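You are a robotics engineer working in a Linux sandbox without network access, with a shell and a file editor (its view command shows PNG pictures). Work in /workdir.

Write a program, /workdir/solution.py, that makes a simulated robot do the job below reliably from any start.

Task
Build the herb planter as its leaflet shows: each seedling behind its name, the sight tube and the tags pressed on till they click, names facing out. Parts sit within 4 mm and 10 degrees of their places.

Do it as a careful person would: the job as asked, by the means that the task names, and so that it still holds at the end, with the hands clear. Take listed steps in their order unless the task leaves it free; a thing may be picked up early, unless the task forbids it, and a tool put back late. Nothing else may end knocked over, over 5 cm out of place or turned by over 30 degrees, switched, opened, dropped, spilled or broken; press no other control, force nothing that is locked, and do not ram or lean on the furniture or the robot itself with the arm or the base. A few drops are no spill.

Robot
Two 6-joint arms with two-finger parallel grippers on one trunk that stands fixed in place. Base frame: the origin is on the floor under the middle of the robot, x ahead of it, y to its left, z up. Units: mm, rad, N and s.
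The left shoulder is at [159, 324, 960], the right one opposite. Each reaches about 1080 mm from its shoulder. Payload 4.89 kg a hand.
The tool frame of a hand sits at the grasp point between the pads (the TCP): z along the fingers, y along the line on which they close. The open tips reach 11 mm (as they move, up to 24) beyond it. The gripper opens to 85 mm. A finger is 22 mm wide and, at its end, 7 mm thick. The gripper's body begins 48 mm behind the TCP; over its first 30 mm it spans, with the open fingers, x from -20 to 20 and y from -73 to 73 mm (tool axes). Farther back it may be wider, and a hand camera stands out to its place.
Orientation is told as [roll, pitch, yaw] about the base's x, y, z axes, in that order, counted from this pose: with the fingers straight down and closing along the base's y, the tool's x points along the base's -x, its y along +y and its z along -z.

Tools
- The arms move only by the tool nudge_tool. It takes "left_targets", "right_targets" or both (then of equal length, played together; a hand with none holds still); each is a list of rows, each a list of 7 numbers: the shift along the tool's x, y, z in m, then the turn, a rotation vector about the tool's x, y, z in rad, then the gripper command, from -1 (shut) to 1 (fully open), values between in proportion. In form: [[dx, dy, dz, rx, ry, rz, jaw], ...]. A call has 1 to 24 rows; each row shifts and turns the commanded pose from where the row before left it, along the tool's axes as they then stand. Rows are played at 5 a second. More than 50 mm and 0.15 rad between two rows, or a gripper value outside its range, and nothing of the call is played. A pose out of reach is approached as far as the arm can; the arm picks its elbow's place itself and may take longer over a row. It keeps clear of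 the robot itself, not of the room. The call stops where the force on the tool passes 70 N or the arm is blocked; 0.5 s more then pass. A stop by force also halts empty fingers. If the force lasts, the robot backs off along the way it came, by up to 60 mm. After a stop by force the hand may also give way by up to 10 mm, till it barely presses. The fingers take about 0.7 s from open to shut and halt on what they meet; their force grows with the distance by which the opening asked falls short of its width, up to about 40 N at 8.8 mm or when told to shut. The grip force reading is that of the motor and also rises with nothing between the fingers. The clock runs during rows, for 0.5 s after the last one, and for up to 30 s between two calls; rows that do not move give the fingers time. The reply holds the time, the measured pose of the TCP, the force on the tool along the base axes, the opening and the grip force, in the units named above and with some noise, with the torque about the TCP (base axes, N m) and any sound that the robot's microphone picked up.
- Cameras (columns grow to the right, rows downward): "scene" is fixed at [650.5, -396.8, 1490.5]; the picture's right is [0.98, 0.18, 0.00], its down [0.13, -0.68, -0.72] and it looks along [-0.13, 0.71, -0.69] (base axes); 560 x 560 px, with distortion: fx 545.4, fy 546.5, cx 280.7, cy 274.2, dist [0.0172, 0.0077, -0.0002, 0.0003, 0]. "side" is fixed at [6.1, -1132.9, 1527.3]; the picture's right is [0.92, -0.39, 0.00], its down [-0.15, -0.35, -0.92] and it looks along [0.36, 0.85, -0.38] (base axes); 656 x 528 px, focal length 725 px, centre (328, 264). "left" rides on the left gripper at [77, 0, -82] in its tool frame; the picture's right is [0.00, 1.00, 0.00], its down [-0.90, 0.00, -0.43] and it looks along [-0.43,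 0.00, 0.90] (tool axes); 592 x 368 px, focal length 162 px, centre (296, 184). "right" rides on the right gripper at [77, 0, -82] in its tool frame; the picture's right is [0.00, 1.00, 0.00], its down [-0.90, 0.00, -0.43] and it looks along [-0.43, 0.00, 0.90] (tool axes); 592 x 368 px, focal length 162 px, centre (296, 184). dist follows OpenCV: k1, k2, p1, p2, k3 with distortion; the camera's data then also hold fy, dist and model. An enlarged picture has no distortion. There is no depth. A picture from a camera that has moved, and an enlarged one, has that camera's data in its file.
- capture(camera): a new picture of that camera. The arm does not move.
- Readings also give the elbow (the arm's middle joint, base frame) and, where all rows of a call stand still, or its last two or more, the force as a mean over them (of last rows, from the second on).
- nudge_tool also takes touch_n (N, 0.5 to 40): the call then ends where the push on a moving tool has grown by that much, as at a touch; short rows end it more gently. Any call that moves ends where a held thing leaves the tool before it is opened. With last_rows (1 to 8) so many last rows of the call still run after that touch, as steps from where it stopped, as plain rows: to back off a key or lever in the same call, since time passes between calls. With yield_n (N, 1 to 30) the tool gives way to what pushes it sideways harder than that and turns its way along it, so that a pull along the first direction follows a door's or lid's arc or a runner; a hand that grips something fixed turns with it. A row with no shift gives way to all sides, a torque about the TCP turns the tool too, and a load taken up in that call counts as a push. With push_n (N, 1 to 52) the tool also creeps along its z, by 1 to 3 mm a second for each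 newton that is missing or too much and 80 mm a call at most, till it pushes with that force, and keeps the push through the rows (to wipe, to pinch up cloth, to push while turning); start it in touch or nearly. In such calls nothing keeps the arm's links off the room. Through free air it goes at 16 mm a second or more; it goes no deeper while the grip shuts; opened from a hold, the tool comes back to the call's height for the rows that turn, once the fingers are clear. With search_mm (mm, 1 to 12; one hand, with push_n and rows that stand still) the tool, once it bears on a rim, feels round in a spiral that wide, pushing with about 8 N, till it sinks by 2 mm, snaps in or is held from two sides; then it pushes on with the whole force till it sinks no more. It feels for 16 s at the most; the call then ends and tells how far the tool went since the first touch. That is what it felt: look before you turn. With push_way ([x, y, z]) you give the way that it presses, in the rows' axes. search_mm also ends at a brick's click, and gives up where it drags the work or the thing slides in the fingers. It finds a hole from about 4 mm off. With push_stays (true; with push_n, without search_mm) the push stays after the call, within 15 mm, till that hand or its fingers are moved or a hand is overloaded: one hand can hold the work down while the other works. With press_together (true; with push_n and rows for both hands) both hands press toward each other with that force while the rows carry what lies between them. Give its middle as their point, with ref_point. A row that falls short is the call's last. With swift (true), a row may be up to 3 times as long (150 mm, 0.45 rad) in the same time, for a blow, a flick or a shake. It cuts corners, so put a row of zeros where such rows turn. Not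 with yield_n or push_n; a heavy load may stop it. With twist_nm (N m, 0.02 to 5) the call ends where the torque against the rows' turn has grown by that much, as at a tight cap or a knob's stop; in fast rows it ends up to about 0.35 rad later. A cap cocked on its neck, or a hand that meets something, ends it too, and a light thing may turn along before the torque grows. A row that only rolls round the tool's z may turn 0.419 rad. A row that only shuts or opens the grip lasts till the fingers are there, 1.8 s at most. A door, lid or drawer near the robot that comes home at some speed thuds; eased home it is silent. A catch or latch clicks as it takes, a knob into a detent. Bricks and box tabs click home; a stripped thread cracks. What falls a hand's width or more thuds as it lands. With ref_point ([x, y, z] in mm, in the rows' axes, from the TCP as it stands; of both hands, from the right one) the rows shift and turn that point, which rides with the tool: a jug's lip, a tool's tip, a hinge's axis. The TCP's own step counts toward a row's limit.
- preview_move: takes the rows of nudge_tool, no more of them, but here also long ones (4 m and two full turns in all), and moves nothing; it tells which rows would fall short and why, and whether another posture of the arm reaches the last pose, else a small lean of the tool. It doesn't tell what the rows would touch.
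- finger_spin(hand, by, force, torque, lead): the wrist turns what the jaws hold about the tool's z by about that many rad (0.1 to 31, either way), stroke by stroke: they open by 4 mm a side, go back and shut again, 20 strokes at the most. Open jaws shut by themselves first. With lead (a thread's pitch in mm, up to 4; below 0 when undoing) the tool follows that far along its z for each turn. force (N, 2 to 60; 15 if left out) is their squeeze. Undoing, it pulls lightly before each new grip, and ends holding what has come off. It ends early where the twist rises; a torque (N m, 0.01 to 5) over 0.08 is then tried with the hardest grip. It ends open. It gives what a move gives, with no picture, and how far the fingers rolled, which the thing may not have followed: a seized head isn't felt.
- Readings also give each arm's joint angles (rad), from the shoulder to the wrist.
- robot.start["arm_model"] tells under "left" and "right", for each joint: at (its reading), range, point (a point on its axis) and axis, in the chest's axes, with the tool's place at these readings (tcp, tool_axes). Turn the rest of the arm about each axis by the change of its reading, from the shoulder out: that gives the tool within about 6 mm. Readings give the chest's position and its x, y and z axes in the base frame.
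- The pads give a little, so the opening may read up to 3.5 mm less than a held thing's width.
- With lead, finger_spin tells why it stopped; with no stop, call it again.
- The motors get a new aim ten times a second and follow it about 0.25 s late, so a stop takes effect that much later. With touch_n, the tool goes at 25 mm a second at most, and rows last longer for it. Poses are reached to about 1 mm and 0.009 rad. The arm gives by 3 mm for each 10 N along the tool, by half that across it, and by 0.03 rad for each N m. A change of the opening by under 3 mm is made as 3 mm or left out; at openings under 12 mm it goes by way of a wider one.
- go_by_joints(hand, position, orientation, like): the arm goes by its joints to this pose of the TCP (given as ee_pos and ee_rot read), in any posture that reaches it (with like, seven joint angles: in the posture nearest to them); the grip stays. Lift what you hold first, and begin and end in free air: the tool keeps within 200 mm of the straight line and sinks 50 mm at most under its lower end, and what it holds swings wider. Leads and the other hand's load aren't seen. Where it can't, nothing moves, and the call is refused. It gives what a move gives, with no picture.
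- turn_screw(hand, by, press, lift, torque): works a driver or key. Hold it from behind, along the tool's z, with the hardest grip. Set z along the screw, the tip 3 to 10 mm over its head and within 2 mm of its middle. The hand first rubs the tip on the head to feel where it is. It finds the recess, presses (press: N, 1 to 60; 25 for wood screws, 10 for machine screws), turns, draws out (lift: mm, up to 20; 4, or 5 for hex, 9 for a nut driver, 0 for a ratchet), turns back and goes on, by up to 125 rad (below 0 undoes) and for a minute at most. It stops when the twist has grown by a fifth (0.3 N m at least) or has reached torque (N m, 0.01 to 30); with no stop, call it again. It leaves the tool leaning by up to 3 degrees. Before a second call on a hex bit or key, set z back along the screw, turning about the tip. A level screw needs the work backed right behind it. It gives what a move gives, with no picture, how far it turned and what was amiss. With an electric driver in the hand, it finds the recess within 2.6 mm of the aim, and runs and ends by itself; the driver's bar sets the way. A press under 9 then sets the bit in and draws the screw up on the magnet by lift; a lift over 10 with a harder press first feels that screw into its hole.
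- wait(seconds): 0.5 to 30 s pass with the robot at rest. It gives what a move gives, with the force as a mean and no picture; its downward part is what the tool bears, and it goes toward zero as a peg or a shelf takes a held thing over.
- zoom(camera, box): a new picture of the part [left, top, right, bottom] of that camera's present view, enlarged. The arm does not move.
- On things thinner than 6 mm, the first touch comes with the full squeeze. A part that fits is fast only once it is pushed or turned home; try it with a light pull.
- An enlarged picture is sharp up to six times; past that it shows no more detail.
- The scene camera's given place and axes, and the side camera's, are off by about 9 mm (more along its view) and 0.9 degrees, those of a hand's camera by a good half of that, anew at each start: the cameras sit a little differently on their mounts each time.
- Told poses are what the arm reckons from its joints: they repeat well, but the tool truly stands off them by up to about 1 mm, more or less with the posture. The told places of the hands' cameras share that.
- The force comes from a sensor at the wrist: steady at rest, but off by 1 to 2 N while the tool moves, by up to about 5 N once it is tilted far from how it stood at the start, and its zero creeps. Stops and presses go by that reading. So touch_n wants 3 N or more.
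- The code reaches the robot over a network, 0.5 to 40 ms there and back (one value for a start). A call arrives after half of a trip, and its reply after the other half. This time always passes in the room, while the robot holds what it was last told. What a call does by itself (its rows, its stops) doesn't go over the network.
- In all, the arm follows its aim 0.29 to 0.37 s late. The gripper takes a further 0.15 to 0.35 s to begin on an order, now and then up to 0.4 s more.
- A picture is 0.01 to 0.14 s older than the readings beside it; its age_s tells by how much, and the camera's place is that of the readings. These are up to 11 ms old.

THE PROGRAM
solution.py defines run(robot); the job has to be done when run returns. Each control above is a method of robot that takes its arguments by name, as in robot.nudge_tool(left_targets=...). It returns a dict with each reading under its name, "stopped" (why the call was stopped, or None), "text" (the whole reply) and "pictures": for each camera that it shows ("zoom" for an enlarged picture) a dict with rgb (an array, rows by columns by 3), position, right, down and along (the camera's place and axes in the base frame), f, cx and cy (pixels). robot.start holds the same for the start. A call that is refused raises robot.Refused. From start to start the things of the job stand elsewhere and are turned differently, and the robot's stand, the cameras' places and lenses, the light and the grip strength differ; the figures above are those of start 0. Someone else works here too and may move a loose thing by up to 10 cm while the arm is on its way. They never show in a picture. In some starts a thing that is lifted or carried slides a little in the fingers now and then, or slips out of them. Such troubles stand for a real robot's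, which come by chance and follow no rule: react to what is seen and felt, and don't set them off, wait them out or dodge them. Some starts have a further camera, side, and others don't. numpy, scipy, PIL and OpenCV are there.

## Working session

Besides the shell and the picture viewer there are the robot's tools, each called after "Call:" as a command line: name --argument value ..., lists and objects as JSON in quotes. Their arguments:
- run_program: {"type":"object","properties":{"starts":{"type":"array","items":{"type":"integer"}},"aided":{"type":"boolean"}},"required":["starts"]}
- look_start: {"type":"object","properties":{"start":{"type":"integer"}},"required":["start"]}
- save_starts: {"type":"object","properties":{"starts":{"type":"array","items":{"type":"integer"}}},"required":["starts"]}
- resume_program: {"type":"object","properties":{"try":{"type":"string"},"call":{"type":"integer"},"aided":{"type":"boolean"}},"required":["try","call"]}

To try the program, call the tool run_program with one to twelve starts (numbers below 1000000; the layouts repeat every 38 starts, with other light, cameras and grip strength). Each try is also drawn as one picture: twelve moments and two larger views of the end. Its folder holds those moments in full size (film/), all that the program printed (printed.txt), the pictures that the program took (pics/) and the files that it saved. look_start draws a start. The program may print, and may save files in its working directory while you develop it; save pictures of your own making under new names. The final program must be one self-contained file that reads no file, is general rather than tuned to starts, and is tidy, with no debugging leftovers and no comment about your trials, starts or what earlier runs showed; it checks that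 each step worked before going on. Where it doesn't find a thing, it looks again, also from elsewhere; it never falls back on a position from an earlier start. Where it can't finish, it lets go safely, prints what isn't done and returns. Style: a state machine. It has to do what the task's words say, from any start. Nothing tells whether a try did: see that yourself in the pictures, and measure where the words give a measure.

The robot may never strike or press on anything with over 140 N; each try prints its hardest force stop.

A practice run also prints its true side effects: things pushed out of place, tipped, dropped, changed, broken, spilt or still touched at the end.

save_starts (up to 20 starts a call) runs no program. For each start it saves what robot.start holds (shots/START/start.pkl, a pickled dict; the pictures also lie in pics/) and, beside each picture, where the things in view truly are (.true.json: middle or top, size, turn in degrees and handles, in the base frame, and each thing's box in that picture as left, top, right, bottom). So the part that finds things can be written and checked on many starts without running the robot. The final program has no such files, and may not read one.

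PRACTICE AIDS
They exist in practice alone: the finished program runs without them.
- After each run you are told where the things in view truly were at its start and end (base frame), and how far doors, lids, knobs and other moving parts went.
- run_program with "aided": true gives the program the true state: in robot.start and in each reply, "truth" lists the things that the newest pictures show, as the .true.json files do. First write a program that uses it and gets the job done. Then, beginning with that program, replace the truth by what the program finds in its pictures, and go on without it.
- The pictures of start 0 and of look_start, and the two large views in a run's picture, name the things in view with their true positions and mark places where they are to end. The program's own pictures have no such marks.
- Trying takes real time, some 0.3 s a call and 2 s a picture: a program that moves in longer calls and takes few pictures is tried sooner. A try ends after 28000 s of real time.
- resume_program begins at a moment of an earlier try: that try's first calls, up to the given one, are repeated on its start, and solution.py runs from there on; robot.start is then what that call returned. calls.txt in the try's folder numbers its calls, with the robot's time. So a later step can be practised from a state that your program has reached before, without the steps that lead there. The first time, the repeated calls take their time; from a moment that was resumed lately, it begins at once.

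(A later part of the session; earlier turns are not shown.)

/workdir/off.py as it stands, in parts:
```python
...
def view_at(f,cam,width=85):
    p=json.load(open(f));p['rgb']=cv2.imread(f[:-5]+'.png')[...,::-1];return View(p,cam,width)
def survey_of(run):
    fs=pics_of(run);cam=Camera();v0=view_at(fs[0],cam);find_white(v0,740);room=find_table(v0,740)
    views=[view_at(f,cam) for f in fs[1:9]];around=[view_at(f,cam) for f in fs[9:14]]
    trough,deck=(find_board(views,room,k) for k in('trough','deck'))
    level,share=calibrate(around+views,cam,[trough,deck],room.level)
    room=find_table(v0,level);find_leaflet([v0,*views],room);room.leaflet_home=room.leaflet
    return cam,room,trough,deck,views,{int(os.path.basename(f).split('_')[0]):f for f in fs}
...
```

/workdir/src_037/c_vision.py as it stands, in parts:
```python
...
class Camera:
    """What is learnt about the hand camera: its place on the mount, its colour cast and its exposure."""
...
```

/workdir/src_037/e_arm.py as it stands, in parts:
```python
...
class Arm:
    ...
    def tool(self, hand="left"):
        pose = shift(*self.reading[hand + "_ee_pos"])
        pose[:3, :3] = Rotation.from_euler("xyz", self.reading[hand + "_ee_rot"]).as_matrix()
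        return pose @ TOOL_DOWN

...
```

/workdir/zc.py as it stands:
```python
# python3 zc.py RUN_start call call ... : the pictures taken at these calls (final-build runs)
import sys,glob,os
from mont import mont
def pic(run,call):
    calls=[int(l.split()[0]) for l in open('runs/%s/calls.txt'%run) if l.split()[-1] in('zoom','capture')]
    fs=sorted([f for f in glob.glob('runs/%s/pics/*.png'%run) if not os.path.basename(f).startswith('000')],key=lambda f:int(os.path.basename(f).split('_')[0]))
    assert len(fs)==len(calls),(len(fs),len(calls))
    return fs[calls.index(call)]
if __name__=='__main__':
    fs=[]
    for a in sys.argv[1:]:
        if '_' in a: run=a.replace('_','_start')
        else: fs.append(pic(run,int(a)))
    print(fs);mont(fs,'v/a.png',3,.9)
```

Call:
run_program --starts '[138,139,140,141,142,143,144,145,146,147,148,149]'

```text
start 138: the program ran to its end; ended at 1038 s after 718 calls; force stops 0; side effects: none; picture: runs/038_start138/film.png
truly, at the start (base frame, mm): planter trough middle [708.0, 278.0, 772.0], turned -93.0 degrees; planter deck middle [582.0, 319.0, 751.0], turned -90.0 degrees; felt wick middle [561.0, 486.0, 753.0], turned 58.0 degrees; herb pot middle [775.0, 568.0, 765.0], turned 2.0 degrees; basil seedling middle [597.0, 34.0, 791.0], turned -160.0 degrees; felt wick middle [469.0, 526.0, 753.0], turned 58.0 degrees; herb pot middle [742.0, 475.0, 765.0], turned -110.0 degrees; coriander seedling middle [692.0, 96.0, 791.0], turned 136.0 degrees; felt wick middle [532.0, 53.0, 753.0], turned -139.0 degrees; herb pot middle [680.0, 564.0, 765.0], turned 18.0 degrees; chive seedling middle [666.0, 28.0, 791.0], turned -87.0 degrees; water float middle [482.0, 345.0, 783.0], turned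 127.0 degrees; purple name tag middle [480.0, 129.0, 748.0], turned 127.0 degrees; green name tag middle [601.0, 113.0, 757.0], turned -51.0 degrees; yellow name tag middle [481.0, 246.0, 757.0], turned -110.0 degrees; sight tube middle [450.0, 475.0, 763.0], turned -110.0 degrees
truly, at the end (base frame, mm): planter trough middle [714.0, 308.0, 772.0], turned -94.0 degrees; planter deck middle [582.0, 319.0, 751.0], turned -90.0 degrees; felt wick middle [561.0, 486.0, 753.0], turned 58.0 degrees; herb pot middle [775.0, 568.0, 765.0], turned 2.0 degrees; basil seedling middle [597.0, 34.0, 791.0], turned -160.0 degrees; felt wick middle [469.0, 526.0, 753.0], turned 58.0 degrees; herb pot middle [742.0, 475.0, 765.0], turned -110.0 degrees; coriander seedling middle [692.0, 96.0, 791.0], turned 136.0 degrees; felt wick middle [535.0, 56.0, 753.0], turned -127.0 degrees; herb pot middle [680.0, 564.0, 765.0], turned 18.0 degrees; chive seedling middle [666.0, 28.0, 791.0], turned -87.0 degrees; water float middle [482.0, 345.0, 783.0], turned 127.0 degrees; purple name tag middle [480.0, 129.0, 748.0], turned 127.0 degrees; green name tag middle [601.0, 113.0, 757.0], turned -51.0 degrees; yellow name tag middle [481.0, 246.0, 757.0], turned -110.0 degrees; sight tube middle [450.0, 475.0, 763.0], turned -110.0 degrees
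161 s: setback in aim: the planter isn't seen where it was
278 s: setback in aim: the planter isn't seen where it was
397 s: setback in aim: the planter isn't seen where it was
521 s: setback in aim: the planter isn't seen where it was
646 s: setback in aim: the planter isn't seen where it was
772 s: setback in aim: the planter isn't seen where it was
894 s: setback in aim: the planter isn't seen where it was
1013 s: setback in aim: the planter isn't seen where it was
1029 s: not done: wick, wick, wick, float, deck, tube, pot, pot, pot, basil, coriander, chive, purple tag, green tag, yellow tag

start 139: the program ran to its end; ended at 1035 s after 782 calls; force stops 0; side effects: none; picture: runs/038_start139/film.png
truly, at the start (base frame, mm): planter trough middle [700.0, 331.0, 772.0], turned -94.0 degrees; planter deck middle [573.0, 345.0, 751.0], turned -94.0 degrees; felt wick middle [544.0, 624.0, 753.0], turned 128.0 degrees; herb pot middle [727.0, 630.0, 765.0], turned -90.0 degrees; basil seedling middle [636.0, 51.0, 791.0], turned -68.0 degrees; felt wick middle [740.0, 512.0, 753.0], turned 62.0 degrees; herb pot middle [475.0, 504.0, 765.0], turned 3.0 degrees; coriander seedling middle [650.0, 129.0, 791.0], turned -91.0 degrees; felt wick middle [573.0, 174.0, 753.0], turned -68.0 degrees; herb pot middle [648.0, 550.0, 765.0], turned -48.0 degrees; chive seedling middle [791.0, 62.0, 791.0], turned 128.0 degrees; water float middle [475.0, 360.0, 783.0], turned -100.0 degrees; purple name tag middle [478.0, 142.0, 757.0], turned -115.0 degrees; green name tag middle [566.0, 97.0, 757.0], turned -62.0 degrees; yellow name tag middle [470.0, 245.0, 748.0], turned -86.0 degrees; sight tube middle [553.0, 523.0, 753.0], turned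 17.0 degrees
truly, at the end (base frame, mm): planter trough middle [700.0, 331.0, 772.0], turned -94.0 degrees; planter deck middle [716.0, 330.0, 809.0], turned -94.0 degrees; felt wick middle [714.0, 292.0, 760.0], turned 55.0 degrees; herb pot middle [713.0, 291.0, 798.0], turned 176.0 degrees; basil seedling middle [722.0, 424.0, 828.0], turned 11.0 degrees; felt wick middle [718.0, 358.0, 760.0], turned -1.0 degrees; herb pot middle [722.0, 423.0, 798.0], turned -2.0 degrees; coriander seedling middle [719.0, 357.0, 828.0], turned -35.0 degrees; felt wick middle [723.0, 424.0, 760.0], turned -29.0 degrees; herb pot middle [718.0, 357.0, 798.0], turned -67.0 degrees; chive seedling middle [714.0, 291.0, 828.0], turned 154.0 degrees; water float middle [708.0, 228.0, 790.0], turned -106.0 degrees; purple name tag middle [668.0, 428.0, 767.0], turned -94.0 degrees; green name tag middle [663.0, 362.0, 767.0], turned -95.0 degrees; yellow name tag middle [658.0, 296.0, 767.0], turned -94.0 degrees; sight tube middle [709.0, 228.0, 835.0], turned -147.0 degrees
180 s: the wick is in place
233 s: the wick is in place
288 s: the wick is in place
336 s: the float is in place
386 s: the deck is in place
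506 s: the tube is in place
552 s: the pot is in place
595 s: the pot is in place
640 s: the pot is in place
689 s: the basil is in place
735 s: the coriander is in place
783 s: the chive is in place
841 s: the purple tag is in place
898 s: the green tag is in place
1027 s: the yellow tag is in place
1027 s: the planter is built

start 140: the program ran to its end; ended at 1096 s after 824 calls; force stops 0; side effects: none; picture: runs/038_start140/film.png
truly, at the start (base frame, mm): planter trough middle [717.0, 386.0, 772.0], turned -90.0 degrees; planter deck middle [592.0, 399.0, 751.0], turned -86.0 degrees; felt wick middle [616.0, 659.0, 753.0], turned -165.0 degrees; herb pot middle [618.0, 582.0, 765.0], turned 97.0 degrees; basil seedling middle [620.0, 146.0, 791.0], turned -4.0 degrees; felt wick middle [456.0, 615.0, 753.0], turned -58.0 degrees; herb pot middle [721.0, 623.0, 765.0], turned -92.0 degrees; coriander seedling middle [717.0, 175.0, 791.0], turned -22.0 degrees; felt wick middle [482.0, 534.0, 753.0], turned -152.0 degrees; herb pot middle [871.0, 651.0, 765.0], turned -14.0 degrees; chive seedling middle [637.0, 209.0, 791.0], turned -96.0 degrees; water float middle [545.0, 595.0, 783.0], turned -20.0 degrees; purple name tag middle [472.0, 244.0, 748.0], turned -119.0 degrees; green name tag middle [551.0, 156.0, 757.0], turned -107.0 degrees; yellow name tag middle [486.0, 367.0, 748.0], turned -174.0 degrees; sight tube middle [549.0, 669.0, 753.0], turned -1.0 degrees
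truly, at the end (base frame, mm): planter trough middle [717.0, 387.0, 772.0], turned -90.0 degrees; planter deck middle [734.0, 386.0, 809.0], turned -90.0 degrees; felt wick middle [734.0, 348.0, 760.0], turned 155.0 degrees; herb pot middle [735.0, 480.0, 798.0], turned 97.0 degrees; basil seedling middle [736.0, 480.0, 828.0], turned 101.0 degrees; felt wick middle [733.0, 480.0, 760.0], turned -57.0 degrees; herb pot middle [735.0, 414.0, 798.0], turned -138.0 degrees; coriander seedling middle [735.0, 415.0, 828.0], turned 38.0 degrees; felt wick middle [734.0, 414.0, 760.0], turned 157.0 degrees; herb pot middle [734.0, 348.0, 798.0], turned -104.0 degrees; chive seedling middle [735.0, 347.0, 828.0], turned -81.0 degrees; water float middle [733.0, 284.0, 790.0], turned -51.0 degrees; purple name tag middle [679.0, 481.0, 767.0], turned -90.0 degrees; green name tag middle [679.0, 415.0, 767.0], turned -90.0 degrees; yellow name tag middle [679.0, 349.0, 767.0], turned -90.0 degrees; sight tube middle [733.0, 284.0, 835.0], turned -170.0 degrees
183 s: the wick is in place
235 s: the wick is in place
288 s: the wick is in place
339 s: the float is in place
389 s: the deck is in place
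513 s: the tube is in place
557 s: the pot is in place
602 s: the pot is in place
657 s: the pot is in place
703 s: the basil is in place
749 s: the coriander is in place
794 s: the chive is in place
927 s: the purple tag is in place
983 s: the green tag is in place
1088 s: the yellow tag is in place
1088 s: the planter is built

start 141: the program ran to its end; ended at 1190 s after 878 calls; force stops 0; side effects: none; picture: runs/038_start141/film.png
truly, at the start (base frame, mm): planter trough middle [611.0, 442.0, 772.0], turned -89.0 degrees; planter deck middle [471.0, 421.0, 751.0], turned -93.0 degrees; felt wick middle [395.0, 434.0, 753.0], turned 147.0 degrees; herb pot middle [383.0, 583.0, 765.0], turned 0.0 degrees; basil seedling middle [524.0, 187.0, 791.0], turned -116.0 degrees; felt wick middle [464.0, 628.0, 753.0], turned 26.0 degrees; herb pot middle [621.0, 622.0, 765.0], turned 175.0 degrees; coriander seedling middle [651.0, 242.0, 791.0], turned -105.0 degrees; felt wick middle [344.0, 507.0, 753.0], turned -165.0 degrees; herb pot middle [673.0, 749.0, 765.0], turned 133.0 degrees; chive seedling middle [635.0, 131.0, 791.0], turned -90.0 degrees; water float middle [357.0, 705.0, 783.0], turned -77.0 degrees; purple name tag middle [353.0, 267.0, 748.0], turned 47.0 degrees; green name tag middle [442.0, 191.0, 757.0], turned -98.0 degrees; yellow name tag middle [382.0, 344.0, 757.0], turned -101.0 degrees; sight tube middle [504.0, 704.0, 753.0], turned 35.0 degrees
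truly, at the end (base frame, mm): planter trough middle [610.0, 442.0, 772.0], turned -89.0 degrees; planter deck middle [626.0, 443.0, 809.0], turned -89.0 degrees; felt wick middle [625.0, 536.0, 760.0], turned -176.0 degrees; herb pot middle [625.0, 537.0, 798.0], turned -14.0 degrees; basil seedling middle [624.0, 537.0, 828.0], turned -25.0 degrees; felt wick middle [626.0, 471.0, 760.0], turned -21.0 degrees; herb pot middle [626.0, 471.0, 798.0], turned 147.0 degrees; coriander seedling middle [626.0, 470.0, 828.0], turned -44.0 degrees; felt wick middle [628.0, 404.0, 760.0], turned 161.0 degrees; herb pot middle [627.0, 405.0, 798.0], turned 45.0 degrees; chive seedling middle [628.0, 404.0, 828.0], turned -89.0 degrees; water float middle [628.0, 340.0, 790.0], turned -136.0 degrees; purple name tag middle [570.0, 535.0, 767.0], turned -89.0 degrees; green name tag middle [571.0, 469.0, 767.0], turned -89.0 degrees; yellow name tag middle [572.0, 403.0, 767.0], turned -89.0 degrees; sight tube middle [628.0, 341.0, 835.0], turned 175.0 degrees
183 s: the wick is in place
237 s: the wick is in place
290 s: the wick is in place
341 s: the float is in place
358 s: setback in grasp: the deck isn't between the fingers
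484 s: the deck is in place
609 s: the tube is in place
656 s: the pot is in place
700 s: the pot is in place
746 s: the pot is in place
791 s: the basil is in place
838 s: the coriander is in place
886 s: the chive is in place
1032 s: the purple tag is in place
1089 s: the green tag is in place
1182 s: the yellow tag is in place
1182 s: the planter is built

start 142: the program ran to its end; ended at 1633 s after 1179 calls; force stops 0; side effects: none; picture: runs/038_start142/film.png
truly, at the start (base frame, mm): planter trough middle [646.0, 398.0, 772.0], turned -96.0 degrees; planter deck middle [531.0, 402.0, 751.0], turned -91.0 degrees; felt wick middle [394.0, 580.0, 753.0], turned -178.0 degrees; herb pot middle [778.0, 674.0, 765.0], turned 8.0 degrees; basil seedling middle [541.0, 117.0, 791.0], turned -125.0 degrees; felt wick middle [393.0, 623.0, 753.0], turned 121.0 degrees; herb pot middle [669.0, 600.0, 765.0], turned -81.0 degrees; coriander seedling middle [617.0, 143.0, 791.0], turned -62.0 degrees; felt wick middle [475.0, 594.0, 753.0], turned -128.0 degrees; herb pot middle [546.0, 655.0, 765.0], turned -152.0 degrees; chive seedling middle [789.0, 122.0, 791.0], turned -111.0 degrees; water float middle [411.0, 419.0, 783.0], turned -62.0 degrees; purple name tag middle [414.0, 196.0, 748.0], turned -114.0 degrees; green name tag middle [522.0, 218.0, 757.0], turned -76.0 degrees; yellow name tag middle [437.0, 306.0, 748.0], turned 21.0 degrees; sight tube middle [531.0, 571.0, 753.0], turned -178.0 degrees
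truly, at the end (base frame, mm): planter trough middle [627.0, 339.0, 772.0], turned -95.0 degrees; planter deck middle [644.0, 338.0, 809.0], turned -95.0 degrees; felt wick middle [641.0, 300.0, 760.0], turned 151.0 degrees; herb pot middle [640.0, 300.0, 798.0], turned -52.0 degrees; basil seedling middle [652.0, 431.0, 828.0], turned -100.0 degrees; felt wick middle [646.0, 366.0, 760.0], turned 63.0 degrees; herb pot middle [652.0, 432.0, 798.0], turned -85.0 degrees; coriander seedling middle [646.0, 366.0, 828.0], turned -7.0 degrees; felt wick middle [651.0, 432.0, 760.0], turned -132.0 degrees; herb pot middle [646.0, 367.0, 798.0], turned 172.0 degrees; chive seedling middle [640.0, 300.0, 828.0], turned -86.0 degrees; water float middle [636.0, 237.0, 790.0], turned -81.0 degrees; purple name tag middle [597.0, 436.0, 767.0], turned -95.0 degrees; green name tag middle [591.0, 370.0, 767.0], turned -95.0 degrees; yellow name tag middle [586.0, 305.0, 767.0], turned -95.0 degrees; sight tube middle [635.0, 236.0, 835.0], turned 176.0 degrees
164 s: setback in aim: the planter isn't seen where it was
316 s: the wick is in place
374 s: the wick is in place
428 s: the wick is in place
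477 s: the float is in place
534 s: the deck is in place
621 s: the tube is in place
669 s: the pot is in place
716 s: the pot is in place
742 s: setback in carry: the pot slipped
1037 s: setback in set_down: the pot didn't stay where it was put
1191 s: the pot is in place
1235 s: the basil is in place
1282 s: the coriander is in place
1326 s: the chive is in place
1462 s: the purple tag is in place
1519 s: the green tag is in place
1624 s: the yellow tag is in place
1624 s: the planter is built

start 143: the program ran to its end; ended at 1175 s after 874 calls; force stops 0; side effects: none; picture: runs/038_start143/film.png
truly, at the start (base frame, mm): planter trough middle [651.0, 325.0, 772.0], turned -79.0 degrees; planter deck middle [519.0, 345.0, 751.0], turned -90.0 degrees; felt wick middle [427.0, 546.0, 753.0], turned 152.0 degrees; herb pot middle [412.0, 613.0, 765.0], turned 176.0 degrees; basil seedling middle [553.0, 91.0, 791.0], turned -105.0 degrees; felt wick middle [403.0, 406.0, 753.0], turned -71.0 degrees; herb pot middle [441.0, 473.0, 765.0], turned -176.0 degrees; coriander seedling middle [668.0, 125.0, 791.0], turned -100.0 degrees; felt wick middle [615.0, 122.0, 753.0], turned -78.0 degrees; herb pot middle [606.0, 620.0, 765.0], turned -168.0 degrees; chive seedling middle [701.0, 33.0, 791.0], turned -89.0 degrees; water float middle [739.0, 634.0, 783.0], turned -79.0 degrees; purple name tag middle [412.0, 148.0, 748.0], turned 6.0 degrees; green name tag middle [484.0, 84.0, 757.0], turned -98.0 degrees; yellow name tag middle [421.0, 224.0, 748.0], turned 113.0 degrees; sight tube middle [482.0, 564.0, 753.0], turned 98.0 degrees
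truly, at the end (base frame, mm): planter trough middle [651.0, 325.0, 772.0], turned -79.0 degrees; planter deck middle [668.0, 329.0, 809.0], turned -79.0 degrees; felt wick middle [675.0, 291.0, 760.0], turned 124.0 degrees; herb pot middle [663.0, 357.0, 798.0], turned 111.0 degrees; basil seedling middle [650.0, 421.0, 828.0], turned -52.0 degrees; felt wick middle [649.0, 420.0, 760.0], turned -55.0 degrees; herb pot middle [650.0, 421.0, 798.0], turned 166.0 degrees; coriander seedling middle [664.0, 356.0, 828.0], turned -133.0 degrees; felt wick middle [662.0, 355.0, 760.0], turned -56.0 degrees; herb pot middle [676.0, 292.0, 798.0], turned 129.0 degrees; chive seedling middle [677.0, 291.0, 828.0], turned -62.0 degrees; water float middle [687.0, 228.0, 790.0], turned 173.0 degrees; purple name tag middle [595.0, 409.0, 767.0], turned -79.0 degrees; green name tag middle [608.0, 345.0, 767.0], turned -79.0 degrees; yellow name tag middle [621.0, 280.0, 767.0], turned -79.0 degrees; sight tube middle [688.0, 229.0, 835.0], turned -51.0 degrees
182 s: the wick is in place
235 s: the wick is in place
289 s: the wick is in place
343 s: the float is in place
392 s: the deck is in place
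519 s: the tube is in place
529 s: setback in approach: the pot isn't where it was
637 s: the pot is in place
683 s: the pot is in place
729 s: the pot is in place
772 s: the basil is in place
819 s: the coriander is in place
865 s: the chive is in place
1009 s: the purple tag is in place
1066 s: the green tag is in place
1167 s: the yellow tag is in place
1167 s: the planter is built

start 144: the program ran to its end; ended at 1033 s after 794 calls; force stops 0; side effects: none; picture: runs/038_start144/film.png
truly, at the start (base frame, mm): planter trough middle [628.0, 407.0, 772.0], turned -91.0 degrees; planter deck middle [503.0, 394.0, 751.0], turned -83.0 degrees; felt wick middle [412.0, 438.0, 753.0], turned -6.0 degrees; herb pot middle [683.0, 722.0, 765.0], turned -136.0 degrees; basil seedling middle [572.0, 170.0, 791.0], turned -83.0 degrees; felt wick middle [599.0, 576.0, 753.0], turned -100.0 degrees; herb pot middle [688.0, 622.0, 765.0], turned 43.0 degrees; coriander seedling middle [696.0, 206.0, 791.0], turned 62.0 degrees; felt wick middle [486.0, 620.0, 753.0], turned 117.0 degrees; herb pot middle [396.0, 630.0, 765.0], turned -120.0 degrees; chive seedling middle [690.0, 84.0, 791.0], turned -116.0 degrees; water float middle [713.0, 439.0, 783.0], turned 162.0 degrees; purple name tag middle [408.0, 258.0, 757.0], turned -91.0 degrees; green name tag middle [617.0, 95.0, 757.0], turned -66.0 degrees; yellow name tag middle [396.0, 353.0, 748.0], turned 95.0 degrees; sight tube middle [546.0, 650.0, 753.0], turned -29.0 degrees
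truly, at the end (base frame, mm): planter trough middle [628.0, 407.0, 772.0], turned -91.0 degrees; planter deck middle [645.0, 406.0, 809.0], turned -91.0 degrees; felt wick middle [645.0, 435.0, 760.0], turned -34.0 degrees; herb pot middle [645.0, 369.0, 798.0], turned 103.0 degrees; basil seedling middle [646.0, 502.0, 828.0], turned 5.0 degrees; felt wick middle [644.0, 369.0, 760.0], turned -68.0 degrees; herb pot middle [646.0, 435.0, 798.0], turned 27.0 degrees; coriander seedling middle [646.0, 435.0, 828.0], turned 121.0 degrees; felt wick middle [645.0, 501.0, 760.0], turned 115.0 degrees; herb pot middle [646.0, 501.0, 798.0], turned -135.0 degrees; chive seedling middle [645.0, 369.0, 828.0], turned -102.0 degrees; water float middle [642.0, 304.0, 790.0], turned 161.0 degrees; purple name tag middle [590.0, 501.0, 767.0], turned -91.0 degrees; green name tag middle [589.0, 435.0, 767.0], turned -91.0 degrees; yellow name tag middle [589.0, 369.0, 767.0], turned -92.0 degrees; sight tube middle [643.0, 304.0, 835.0], turned -48.0 degrees
178 s: the wick is in place
229 s: the wick is in place
279 s: the wick is in place
325 s: the float is in place
380 s: the deck is in place
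468 s: the tube is in place
513 s: the pot is in place
557 s: the pot is in place
603 s: the pot is in place
650 s: the basil is in place
694 s: the coriander is in place
740 s: the chive is in place
798 s: the purple tag is in place
889 s: the green tag is in place
1025 s: the yellow tag is in place
1025 s: the planter is built

start 145: the program ran to its end; ended at 1027 s after 760 calls; force stops 0; side effects: none; picture: runs/038_start145/film.png
truly, at the start (base frame, mm): planter trough middle [731.0, 245.0, 772.0], turned -90.0 degrees; planter deck middle [619.0, 245.0, 751.0], turned -90.0 degrees; felt wick middle [607.0, 424.0, 753.0], turned 74.0 degrees; herb pot middle [612.0, 545.0, 765.0], turned 69.0 degrees; basil seedling middle [676.0, -54.0, 791.0], turned -119.0 degrees; felt wick middle [813.0, 396.0, 753.0], turned 92.0 degrees; herb pot middle [499.0, 464.0, 765.0], turned 147.0 degrees; coriander seedling middle [770.0, 43.0, 791.0], turned -98.0 degrees; felt wick middle [823.0, 328.0, 753.0], turned -12.0 degrees; herb pot middle [726.0, 478.0, 765.0], turned 59.0 degrees; chive seedling middle [840.0, 14.0, 791.0], turned -103.0 degrees; water float middle [478.0, 297.0, 783.0], turned -94.0 degrees; purple name tag middle [535.0, 100.0, 748.0], turned -81.0 degrees; green name tag middle [558.0, -7.0, 748.0], turned 159.0 degrees; yellow name tag middle [493.0, 205.0, 748.0], turned 115.0 degrees; sight tube middle [654.0, 473.0, 763.0], turned -88.0 degrees
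truly, at the end (base frame, mm): planter trough middle [731.0, 245.0, 772.0], turned -90.0 degrees; planter deck middle [747.0, 245.0, 809.0], turned -90.0 degrees; felt wick middle [747.0, 207.0, 760.0], turned 43.0 degrees; herb pot middle [748.0, 208.0, 798.0], turned -171.0 degrees; basil seedling middle [749.0, 339.0, 828.0], turned -119.0 degrees; felt wick middle [747.0, 339.0, 760.0], turned 70.0 degrees; herb pot middle [748.0, 339.0, 798.0], turned 118.0 degrees; coriander seedling middle [749.0, 272.0, 828.0], turned -128.0 degrees; herb pot middle [748.0, 273.0, 798.0], turned 92.0 degrees; chive seedling middle [749.0, 208.0, 828.0], turned -89.0 degrees; water float middle [747.0, 144.0, 790.0], turned -103.0 degrees; purple name tag middle [692.0, 339.0, 767.0], turned -90.0 degrees; green name tag middle [692.0, 273.0, 767.0], turned -90.0 degrees; yellow name tag middle [692.0, 207.0, 767.0], turned -90.0 degrees; sight tube middle [747.0, 143.0, 835.0], turned 168.0 degrees
183 s: the wick is in place
234 s: the wick is in place
286 s: the wick is in place
336 s: the float is in place
387 s: the deck is in place
435 s: the tube is in place
486 s: the pot is in place
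532 s: the pot is in place
580 s: the pot is in place
629 s: the basil is in place
675 s: the coriander is in place
719 s: the chive is in place
818 s: the purple tag is in place
917 s: the green tag is in place
1019 s: the yellow tag is in place
1019 s: the planter is built

start 146: the program ran to its end; ended at 1026 s after 770 calls; force stops 0; side effects: none; picture: runs/038_start146/film.png
truly, at the start (base frame, mm): planter trough middle [742.0, 414.0, 772.0], turned -91.0 degrees; planter deck middle [620.0, 350.0, 751.0], turned -86.0 degrees; felt wick middle [882.0, 642.0, 753.0], turned -58.0 degrees; herb pot middle [758.0, 675.0, 765.0], turned 122.0 degrees; basil seedling middle [686.0, 99.0, 791.0], turned -112.0 degrees; felt wick middle [475.0, 411.0, 753.0], turned 25.0 degrees; herb pot middle [777.0, 595.0, 765.0], turned -90.0 degrees; coriander seedling middle [714.0, 176.0, 791.0], turned -132.0 degrees; felt wick middle [554.0, 135.0, 753.0], turned 88.0 degrees; herb pot middle [659.0, 613.0, 765.0], turned 32.0 degrees; chive seedling middle [780.0, 144.0, 791.0], turned -92.0 degrees; water float middle [512.0, 535.0, 783.0], turned 100.0 degrees; purple name tag middle [519.0, 235.0, 757.0], turned -110.0 degrees; green name tag middle [619.0, 133.0, 757.0], turned -70.0 degrees; yellow name tag middle [539.0, 325.0, 748.0], turned 118.0 degrees; sight tube middle [505.0, 482.0, 753.0], turned -175.0 degrees
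truly, at the end (base frame, mm): planter trough middle [742.0, 415.0, 772.0], turned -91.0 degrees; planter deck middle [759.0, 415.0, 809.0], turned -91.0 degrees; herb pot middle [759.0, 378.0, 798.0], turned 15.0 degrees; basil seedling middle [760.0, 509.0, 828.0], turned -22.0 degrees; felt wick middle [759.0, 442.0, 760.0], turned -7.0 degrees; herb pot middle [759.0, 443.0, 798.0], turned -120.0 degrees; coriander seedling middle [759.0, 444.0, 828.0], turned -73.0 degrees; felt wick middle [760.0, 509.0, 760.0], turned 142.0 degrees; herb pot middle [760.0, 509.0, 798.0], turned 31.0 degrees; chive seedling middle [760.0, 378.0, 828.0], turned -63.0 degrees; water float middle [757.0, 312.0, 790.0], turned 83.0 degrees; purple name tag middle [705.0, 509.0, 767.0], turned -91.0 degrees; green name tag middle [704.0, 443.0, 767.0], turned -91.0 degrees; yellow name tag middle [703.0, 377.0, 767.0], turned -91.0 degrees; sight tube middle [757.0, 313.0, 835.0], turned -45.0 degrees
182 s: the wick is in place
236 s: the wick is in place
323 s: the wick is in place
371 s: the float is in place
420 s: the deck is in place
505 s: the tube is in place
549 s: the pot is in place
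593 s: the pot is in place
637 s: the pot is in place
684 s: the basil is in place
730 s: the coriander is in place
775 s: the chive is in place
832 s: the purple tag is in place
888 s: the green tag is in place
985 s: the yellow tag is in place
1019 s: the planter is built

start 147: the program ran to its end; ended at 1841 s after 1317 calls; force stops 0; side effects: none; picture: runs/038_start147/film.png
truly, at the start (base frame, mm): planter trough middle [687.0, 291.0, 772.0], turned -82.0 degrees; planter deck middle [569.0, 295.0, 751.0], turned -90.0 degrees; felt wick middle [499.0, 427.0, 753.0], turned -21.0 degrees; herb pot middle [702.0, 541.0, 765.0], turned 97.0 degrees; basil seedling middle [587.0, 107.0, 791.0], turned -112.0 degrees; felt wick middle [431.0, 152.0, 753.0], turned 113.0 degrees; herb pot middle [472.0, 576.0, 765.0], turned 63.0 degrees; coriander seedling middle [715.0, 91.0, 791.0], turned -98.0 degrees; felt wick middle [625.0, 473.0, 753.0], turned 26.0 degrees; herb pot middle [891.0, 561.0, 765.0], turned -171.0 degrees; chive seedling middle [734.0, 18.0, 791.0], turned -78.0 degrees; water float middle [564.0, 469.0, 783.0], turned -35.0 degrees; purple name tag middle [493.0, 171.0, 757.0], turned -123.0 degrees; green name tag middle [469.0, 87.0, 757.0], turned -93.0 degrees; yellow name tag middle [461.0, 272.0, 748.0], turned -173.0 degrees; sight tube middle [588.0, 565.0, 753.0], turned -94.0 degrees
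truly, at the end (base frame, mm): planter trough middle [689.0, 292.0, 772.0], turned -84.0 degrees; planter deck middle [705.0, 293.0, 809.0], turned -83.0 degrees; felt wick middle [694.0, 387.0, 760.0], turned -23.0 degrees; herb pot middle [702.0, 321.0, 798.0], turned 29.0 degrees; basil seedling middle [587.0, 107.0, 791.0], turned -112.0 degrees; felt wick middle [701.0, 321.0, 760.0], turned 125.0 degrees; herb pot middle [694.0, 387.0, 798.0], turned 40.0 degrees; coriander seedling middle [715.0, 91.0, 791.0], turned -98.0 degrees; felt wick middle [709.0, 256.0, 760.0], turned 29.0 degrees; chive seedling middle [734.0, 18.0, 791.0], turned -78.0 degrees; water float middle [716.0, 193.0, 790.0], turned -87.0 degrees; purple name tag middle [493.0, 171.0, 757.0], turned -123.0 degrees; green name tag middle [469.0, 87.0, 757.0], turned -93.0 degrees; yellow name tag middle [461.0, 272.0, 748.0], turned -173.0 degrees; sight tube middle [717.0, 192.0, 835.0], turned 158.0 degrees; peg tip middle [507.0, -355.0, 750.0], turned -90.0 degrees
174 s: the wick is in place
226 s: the wick is in place
277 s: the wick is in place
326 s: the float is in place
381 s: the deck is in place
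463 s: the tube is in place
514 s: the pot is in place
559 s: the pot is in place
621 s: setback in carry: the pot slipped
791 s: setback in search_closely: no pot in sight
966 s: setback in search_closely: no pot in sight
1138 s: setback in search_closely: no pot in sight
1309 s: setback in search_closely: no pot in sight
1486 s: setback in search_closely: no pot in sight
1660 s: setback in search_closely: no pot in sight
1832 s: setback in search_closely: no pot in sight
1832 s: not done: pot, basil, coriander, chive, purple tag, green tag, yellow tag

start 148: the program ran to its end; ended at 1121 s after 835 calls; force stops 0; side effects: none; picture: runs/038_start148/film.png
truly, at the start (base frame, mm): planter trough middle [684.0, 225.0, 772.0], turned -93.0 degrees; planter deck middle [570.0, 220.0, 751.0], turned -91.0 degrees; felt wick middle [493.0, 433.0, 753.0], turned 63.0 degrees; herb pot middle [617.0, 413.0, 765.0], turned 15.0 degrees; basil seedling middle [591.0, -58.0, 791.0], turned -106.0 degrees; felt wick middle [501.0, 290.0, 753.0], turned -90.0 degrees; herb pot middle [892.0, 512.0, 765.0], turned 77.0 degrees; coriander seedling middle [686.0, 34.0, 791.0], turned -114.0 degrees; felt wick middle [505.0, 536.0, 753.0], turned -65.0 degrees; herb pot middle [672.0, 530.0, 765.0], turned -41.0 degrees; chive seedling middle [676.0, -69.0, 791.0], turned 66.0 degrees; water float middle [551.0, 469.0, 783.0], turned 159.0 degrees; purple name tag middle [470.0, 117.0, 748.0], turned -102.0 degrees; green name tag middle [560.0, 26.0, 757.0], turned -88.0 degrees; yellow name tag middle [476.0, 219.0, 748.0], turned 59.0 degrees; sight tube middle [441.0, 413.0, 763.0], turned -79.0 degrees
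truly, at the end (base frame, mm): planter trough middle [684.0, 225.0, 772.0], turned -93.0 degrees; planter deck middle [700.0, 225.0, 809.0], turned -93.0 degrees; felt wick middle [702.0, 252.0, 760.0], turned 46.0 degrees; herb pot middle [705.0, 319.0, 798.0], turned -18.0 degrees; basil seedling middle [704.0, 319.0, 828.0], turned -108.0 degrees; felt wick middle [705.0, 319.0, 760.0], turned -112.0 degrees; herb pot middle [698.0, 187.0, 798.0], turned -135.0 degrees; coriander seedling middle [702.0, 251.0, 828.0], turned -147.0 degrees; felt wick middle [699.0, 186.0, 760.0], turned -116.0 degrees; herb pot middle [702.0, 252.0, 798.0], turned -149.0 degrees; chive seedling middle [698.0, 186.0, 828.0], turned 93.0 degrees; water float middle [696.0, 122.0, 790.0], turned 112.0 degrees; purple name tag middle [650.0, 321.0, 767.0], turned -93.0 degrees; green name tag middle [647.0, 255.0, 767.0], turned -93.0 degrees; yellow name tag middle [644.0, 189.0, 767.0], turned -93.0 degrees; sight tube middle [696.0, 123.0, 835.0], turned 172.0 degrees
177 s: the wick is in place
232 s: the wick is in place
322 s: the wick is in place
372 s: the float is in place
426 s: the deck is in place
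473 s: the tube is in place
516 s: the pot is in place
563 s: the pot is in place
658 s: the pot is in place
701 s: the basil is in place
746 s: the coriander is in place
791 s: the chive is in place
890 s: the purple tag is in place
944 s: the green tag is in place
1083 s: the yellow tag is in place
1114 s: the planter is built

start 149: the program ran to its end; ended at 1134 s after 861 calls; force stops 0; side effects: none; picture: runs/038_start149/film.png
truly, at the start (base frame, mm): planter trough middle [645.0, 398.0, 772.0], turned -95.0 degrees; planter deck middle [523.0, 387.0, 751.0], turned -91.0 degrees; felt wick middle [422.0, 351.0, 753.0], turned 81.0 degrees; herb pot middle [588.0, 596.0, 765.0], turned 36.0 degrees; basil seedling middle [547.0, 211.0, 791.0], turned -101.0 degrees; felt wick middle [411.0, 538.0, 753.0], turned -96.0 degrees; herb pot middle [502.0, 648.0, 765.0], turned -167.0 degrees; coriander seedling middle [673.0, 174.0, 791.0], turned 146.0 degrees; felt wick middle [409.0, 674.0, 753.0], turned 64.0 degrees; herb pot middle [856.0, 692.0, 765.0], turned 138.0 degrees; chive seedling middle [558.0, 107.0, 791.0], turned 135.0 degrees; water float middle [433.0, 402.0, 783.0], turned 140.0 degrees; purple name tag middle [406.0, 244.0, 748.0], turned 9.0 degrees; green name tag middle [476.0, 146.0, 757.0], turned -99.0 degrees; yellow name tag middle [424.0, 463.0, 757.0], turned -59.0 degrees; sight tube middle [469.0, 575.0, 753.0], turned 47.0 degrees
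truly, at the end (base frame, mm): planter trough middle [645.0, 398.0, 772.0], turned -95.0 degrees; planter deck middle [661.0, 396.0, 809.0], turned -95.0 degrees; felt wick middle [664.0, 424.0, 760.0], turned 47.0 degrees; herb pot middle [670.0, 490.0, 798.0], turned 30.0 degrees; basil seedling middle [670.0, 490.0, 828.0], turned -91.0 degrees; felt wick middle [669.0, 490.0, 760.0], turned -99.0 degrees; herb pot middle [664.0, 425.0, 798.0], turned 172.0 degrees; coriander seedling middle [664.0, 424.0, 828.0], turned -160.0 degrees; felt wick middle [657.0, 359.0, 760.0], turned 26.0 degrees; herb pot middle [658.0, 358.0, 798.0], turned -62.0 degrees; chive seedling middle [657.0, 358.0, 828.0], turned 160.0 degrees; water float middle [652.0, 295.0, 790.0], turned 136.0 degrees; purple name tag middle [615.0, 495.0, 767.0], turned -95.0 degrees; green name tag middle [609.0, 430.0, 767.0], turned -96.0 degrees; yellow name tag middle [603.0, 364.0, 767.0], turned -95.0 degrees; sight tube middle [652.0, 295.0, 835.0], turned 162.0 degrees
178 s: the wick is in place
229 s: the wick is in place
281 s: the wick is in place
328 s: the float is in place
379 s: the deck is in place
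496 s: the tube is in place
540 s: the pot is in place
583 s: the pot is in place
722 s: the pot is in place
763 s: the basil is in place
809 s: the coriander is in place
854 s: the chive is in place
952 s: the purple tag is in place
1008 s: the green tag is in place
1096 s: the yellow tag is in place
1127 s: the planter is built
```

```bash
cd /workdir; grep -E " (1[3-9][0-9]|2[0-7][0-9])\." runs/038_start138/calls.txt | grep zoom | tr '\n' ';'; echo; grep -E " (5[6-9][0-9]|6[0-9][0-9]|7[0-9][0-9])\." runs/038_start147/calls.txt | grep zoom | tr '\n' ';'
```

```text
89 137.2 s zoom;92 141.9 s zoom;100 150.8 s zoom;107 159.4 s zoom;109 160.7 s zoom;125 186.7 s zoom;131 193.1 s zoom;137 199.6 s zoom;143 205.7 s zoom;149 211.7 s zoom;155 218.4 s zoom;161 224.8 s zoom;167 231.3 s zoom;174 255.8 s zoom;177 260.5 s zoom;184 267.9 s zoom;191 276.6 s zoom;193 277.9 s zoom;
436 584.9 s zoom;442 590.6 s zoom;449 605.3 s zoom;452 609.9 s zoom;459 617.7 s zoom;462 620.6 s zoom;467 627.5 s zoom;472 632.7 s zoom;478 639.0 s zoom;484 646.6 s zoom;490 652.5 s zoom;496 658.7 s zoom;502 665.0 s zoom;508 671.3 s zoom;514 687.0 s zoom;521 700.3 s zoom;529 714.8 s zoom;537 729.9 s zoom;543 737.4 s zoom;549 744.1 s zoom;556 756.2 s zoom;562 764.0 s zoom;568 772.3 s zoom;574 778.3 s zoom;581 790.6 s zoom;
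```

View /workdir/runs/038_start147/film.png

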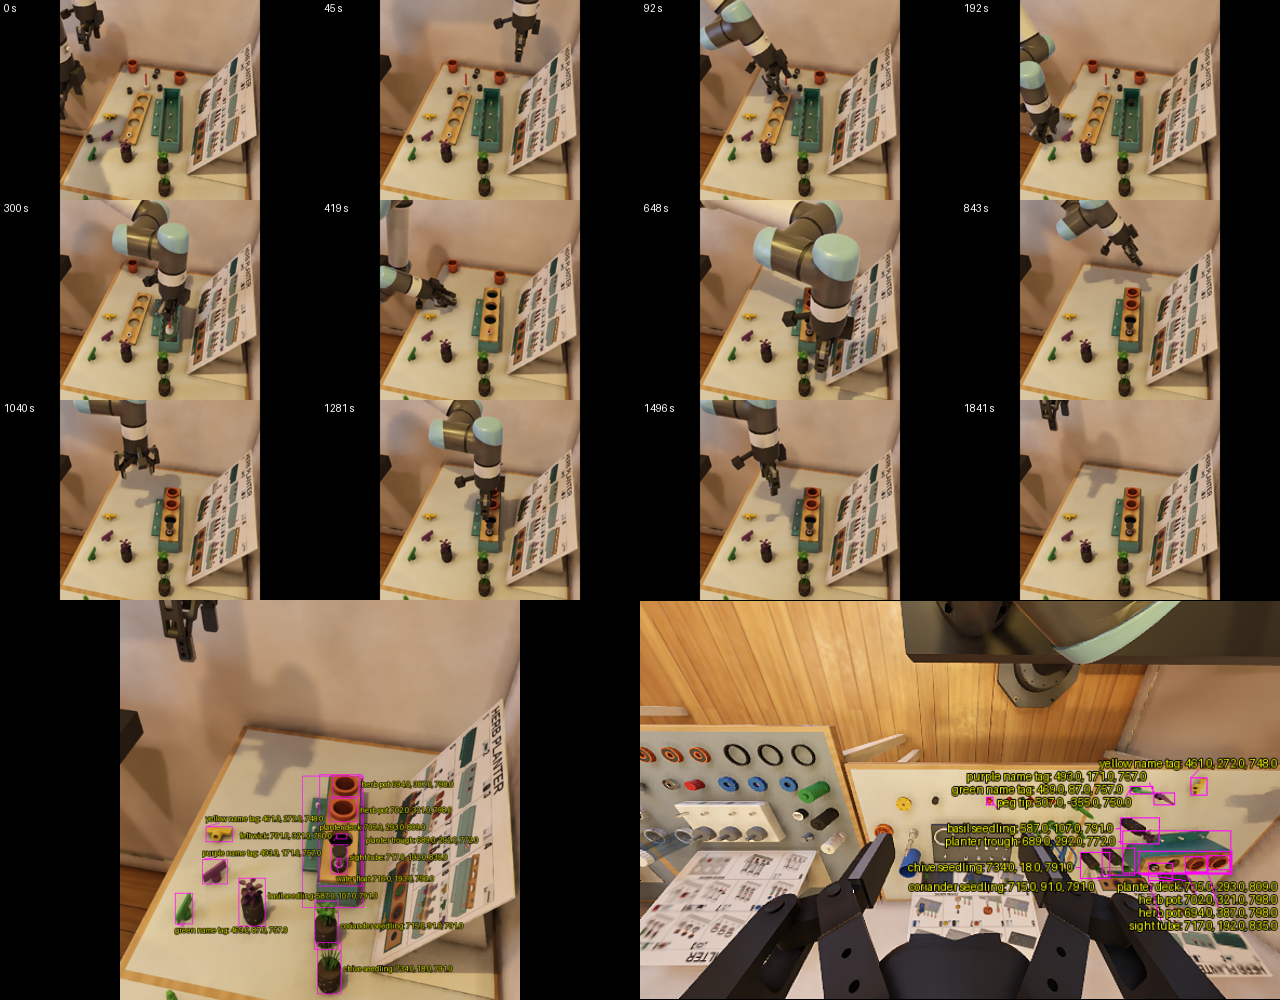

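```bash
cd /workdir && python3 zc.py 038_147 436 442 449 452 459 462 467 508 514 038_138 109 143 193; sed -n '443,466p' runs/038_start147/calls.txt | tr '\n' ';'
cat > t_147.py <<'E'
exec(open('off.py').read())
from zc import pic
cam=Camera()
for c in (436,442,449,452,459,462,514,521,529,537):
    v=view_at(pic('038_start147',c)[:-4]+'.json',cam);print(c,v.tool[:3,3].round(1),v.tool[:3,2].round(2))
cam,room,trough,deck,views,F=survey_of('038_start147');print(room.front,room.left,room.leaflet[:3,3])
E
python3 t_147.py; sed -n '1,66p' src/d_survey.py
```

```text
['runs/038_start147/pics/478_zoom.png', 'runs/038_start147/pics/484_zoom.png', 'runs/038_start147/pics/491_zoom.png', 'runs/038_start147/pics/494_zoom.png', 'runs/038_start147/pics/502_zoom.png', 'runs/038_start147/pics/505_zoom.png', 'runs/038_start147/pics/510_zoom.png', 'runs/038_start147/pics/552_zoom.png', 'runs/038_start147/pics/559_zoom.png', 'runs/038_start138/pics/127_zoom.png', 'runs/038_start138/pics/165_zoom.png', 'runs/038_start138/pics/220_zoom.png']
443 596.7 s nudge_tool;444 601.3 s nudge_tool;445 602.3 s nudge_tool;446 603.3 s nudge_tool;447 604.3 s nudge_tool;448 605.3 s wait;449 605.3 s zoom;450 608.9 s nudge_tool;451 609.9 s wait;452 609.9 s zoom;453 611.0 s nudge_tool;454 612.0 s nudge_tool;455 613.1 s nudge_tool;456 615.3 s nudge_tool;457 616.7 s nudge_tool;458 617.7 s wait;459 617.7 s zoom;460 619.6 s nudge_tool;461 620.6 s wait;462 620.6 s zoom;463 621.4 s nudge_tool;464 625.4 s nudge_tool;465 626.5 s nudge_tool;466 627.5 s wait;436 [687.6 317.7 969.4] [ 0.3   0.   -0.96]
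442 [687.5 198.1 968.9] [ 0.3  -0.   -0.96]
449 [886.9 557.7 878. ] [ 0.25  0.43 -0.86]
452 [886.5 556.6 807.7] [ 0.25  0.43 -0.87]
459 [886.6 556.5 833.3] [ 0.25  0.43 -0.87]
462 [885.7 556.2 934.8] [ 0.25  0.43 -0.87]
514 [848.1 486.2 931.7] [ 0.25  0.15 -0.96]
521 [888.  462.6 939.4] [-0. -0. -1.]
529 [894.5 515.4 931.7] [-0.03  0.29 -0.96]
537 [682.2 357.6 903.3] [ 0.  0. -1.]
393.0 634.0 [797.60836389 301.71448328 739.52405657]
# ------------------------------------------------------------- the work place

NEXT_DOOR = 692.0   # this far from the table's left edge, beyond a tape, another kit begins
SHEET = Block(None, (-3, 300), (-212, 212), (-5, 1))
SHEET_STAND = Block(None, (15, 200), (-212, 212), (0, 12))
SHEET_SLOPE = spin(y=rad(-62))
SHAPES["leaflet"] = Shape([    # the planter from above, its shelf, and the planter from the front
    Flat("print", (36, -191), (82, -191), (82, -11), (36, -11)),
    Flat("print", (12, -146), (36, -146), (36, -19), (12, -19)),
    Flat("print", (62, 162), (75, 150), (58, 40), (27, 41), (14, 50), (14, 82), (25, 160)),
], round_=False)


class Room:
    """The table, the walls behind and beside it, the leaflet on its stand, and the kit next door."""

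    def __init__(self, front, left, level):
        self.front, self.left, self.level = front, left, level
        self.leaflet = shift(front + 400, left - 345, level)    # the middle of its lower edge
        self.leaflet_home = self.leaflet                        # where it stood at first
        self.headroom = 78.0                                    # the height kept over the other kit
        self.width = 700.0                                      # of the part of the table that is searched

    def with_leaflet_slid(self, way):
        other = copy.copy(self)
        other.leaflet = self.leaflet @ shift(y=way)
        return other

    def leaflet_gap(self, points):
        local = apply(inverse(self.leaflet), points)
        return np.minimum(SHEET.distance(apply(inverse(SHEET_SLOPE), local)), SHEET_STAND.distance(local))

    def distance(self, points):
        x, y, z = points.T
        beyond = y - self.left + NEXT_DOOR
        ahead = apply(inverse(self.leaflet_home @ SHEET_SLOPE), points)[:, 2]
        corners = [(x - 215, z - 810, 0 * x),                               # the robot's stand
                   (beyond, z - self.level - self.headroom, 0 * x),         # the other kit
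                   (beyond + 25, z - self.level - 280, ahead - 20)]         # its leaflet
        return np.min([*np.linalg.norm(np.maximum(corners, 0), axis=1), self.leaflet_gap(points),
                       self.left + 12 - y, self.front + 680 - x], 0)

    def holds(self, points, margin=0.0):
        """Which points lie over the kit's part of the table, off the leaflet."""
        points = np.atleast_2d(points)
        x, y = points[:, 0] - self.front, self.left - points[:, 1]
        local = apply(inverse(self.leaflet), points)
        under_leaflet = (local[:, 0] > -margin) & (np.abs(local[:, 1]) < 205 + margin)
        return (x > margin) & (x < 580 - margin) & (y > margin) & (y < self.width - margin) & ~under_leaflet

    def in_sight(self, view, point):
        """Whether a point is in a picture, and not behind the leaflet."""
        ray = np.linspace(point, view.pose[:3, 3], 80)[4:]
        return view.shows(view.project(point)[0]) and self.leaflet_gap(ray).min() > 0


def plan_view(view, image, xs, ys, level):
    """An image as it lies on a level, rows along x and columns along y; nan where it isn't seen."""
    x, y = np.meshgrid(xs, ys, indexing="ij")
    pixels = view.project(np.stack([x, y, np.full(x.shape, level)], -1))[0]
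    seen = view.shows(pixels)
    values = sample(image, pixels)
    return np.where(seen if values.ndim == 2 else seen[..., None], values, np.nan)


def find_white(view, level):
```

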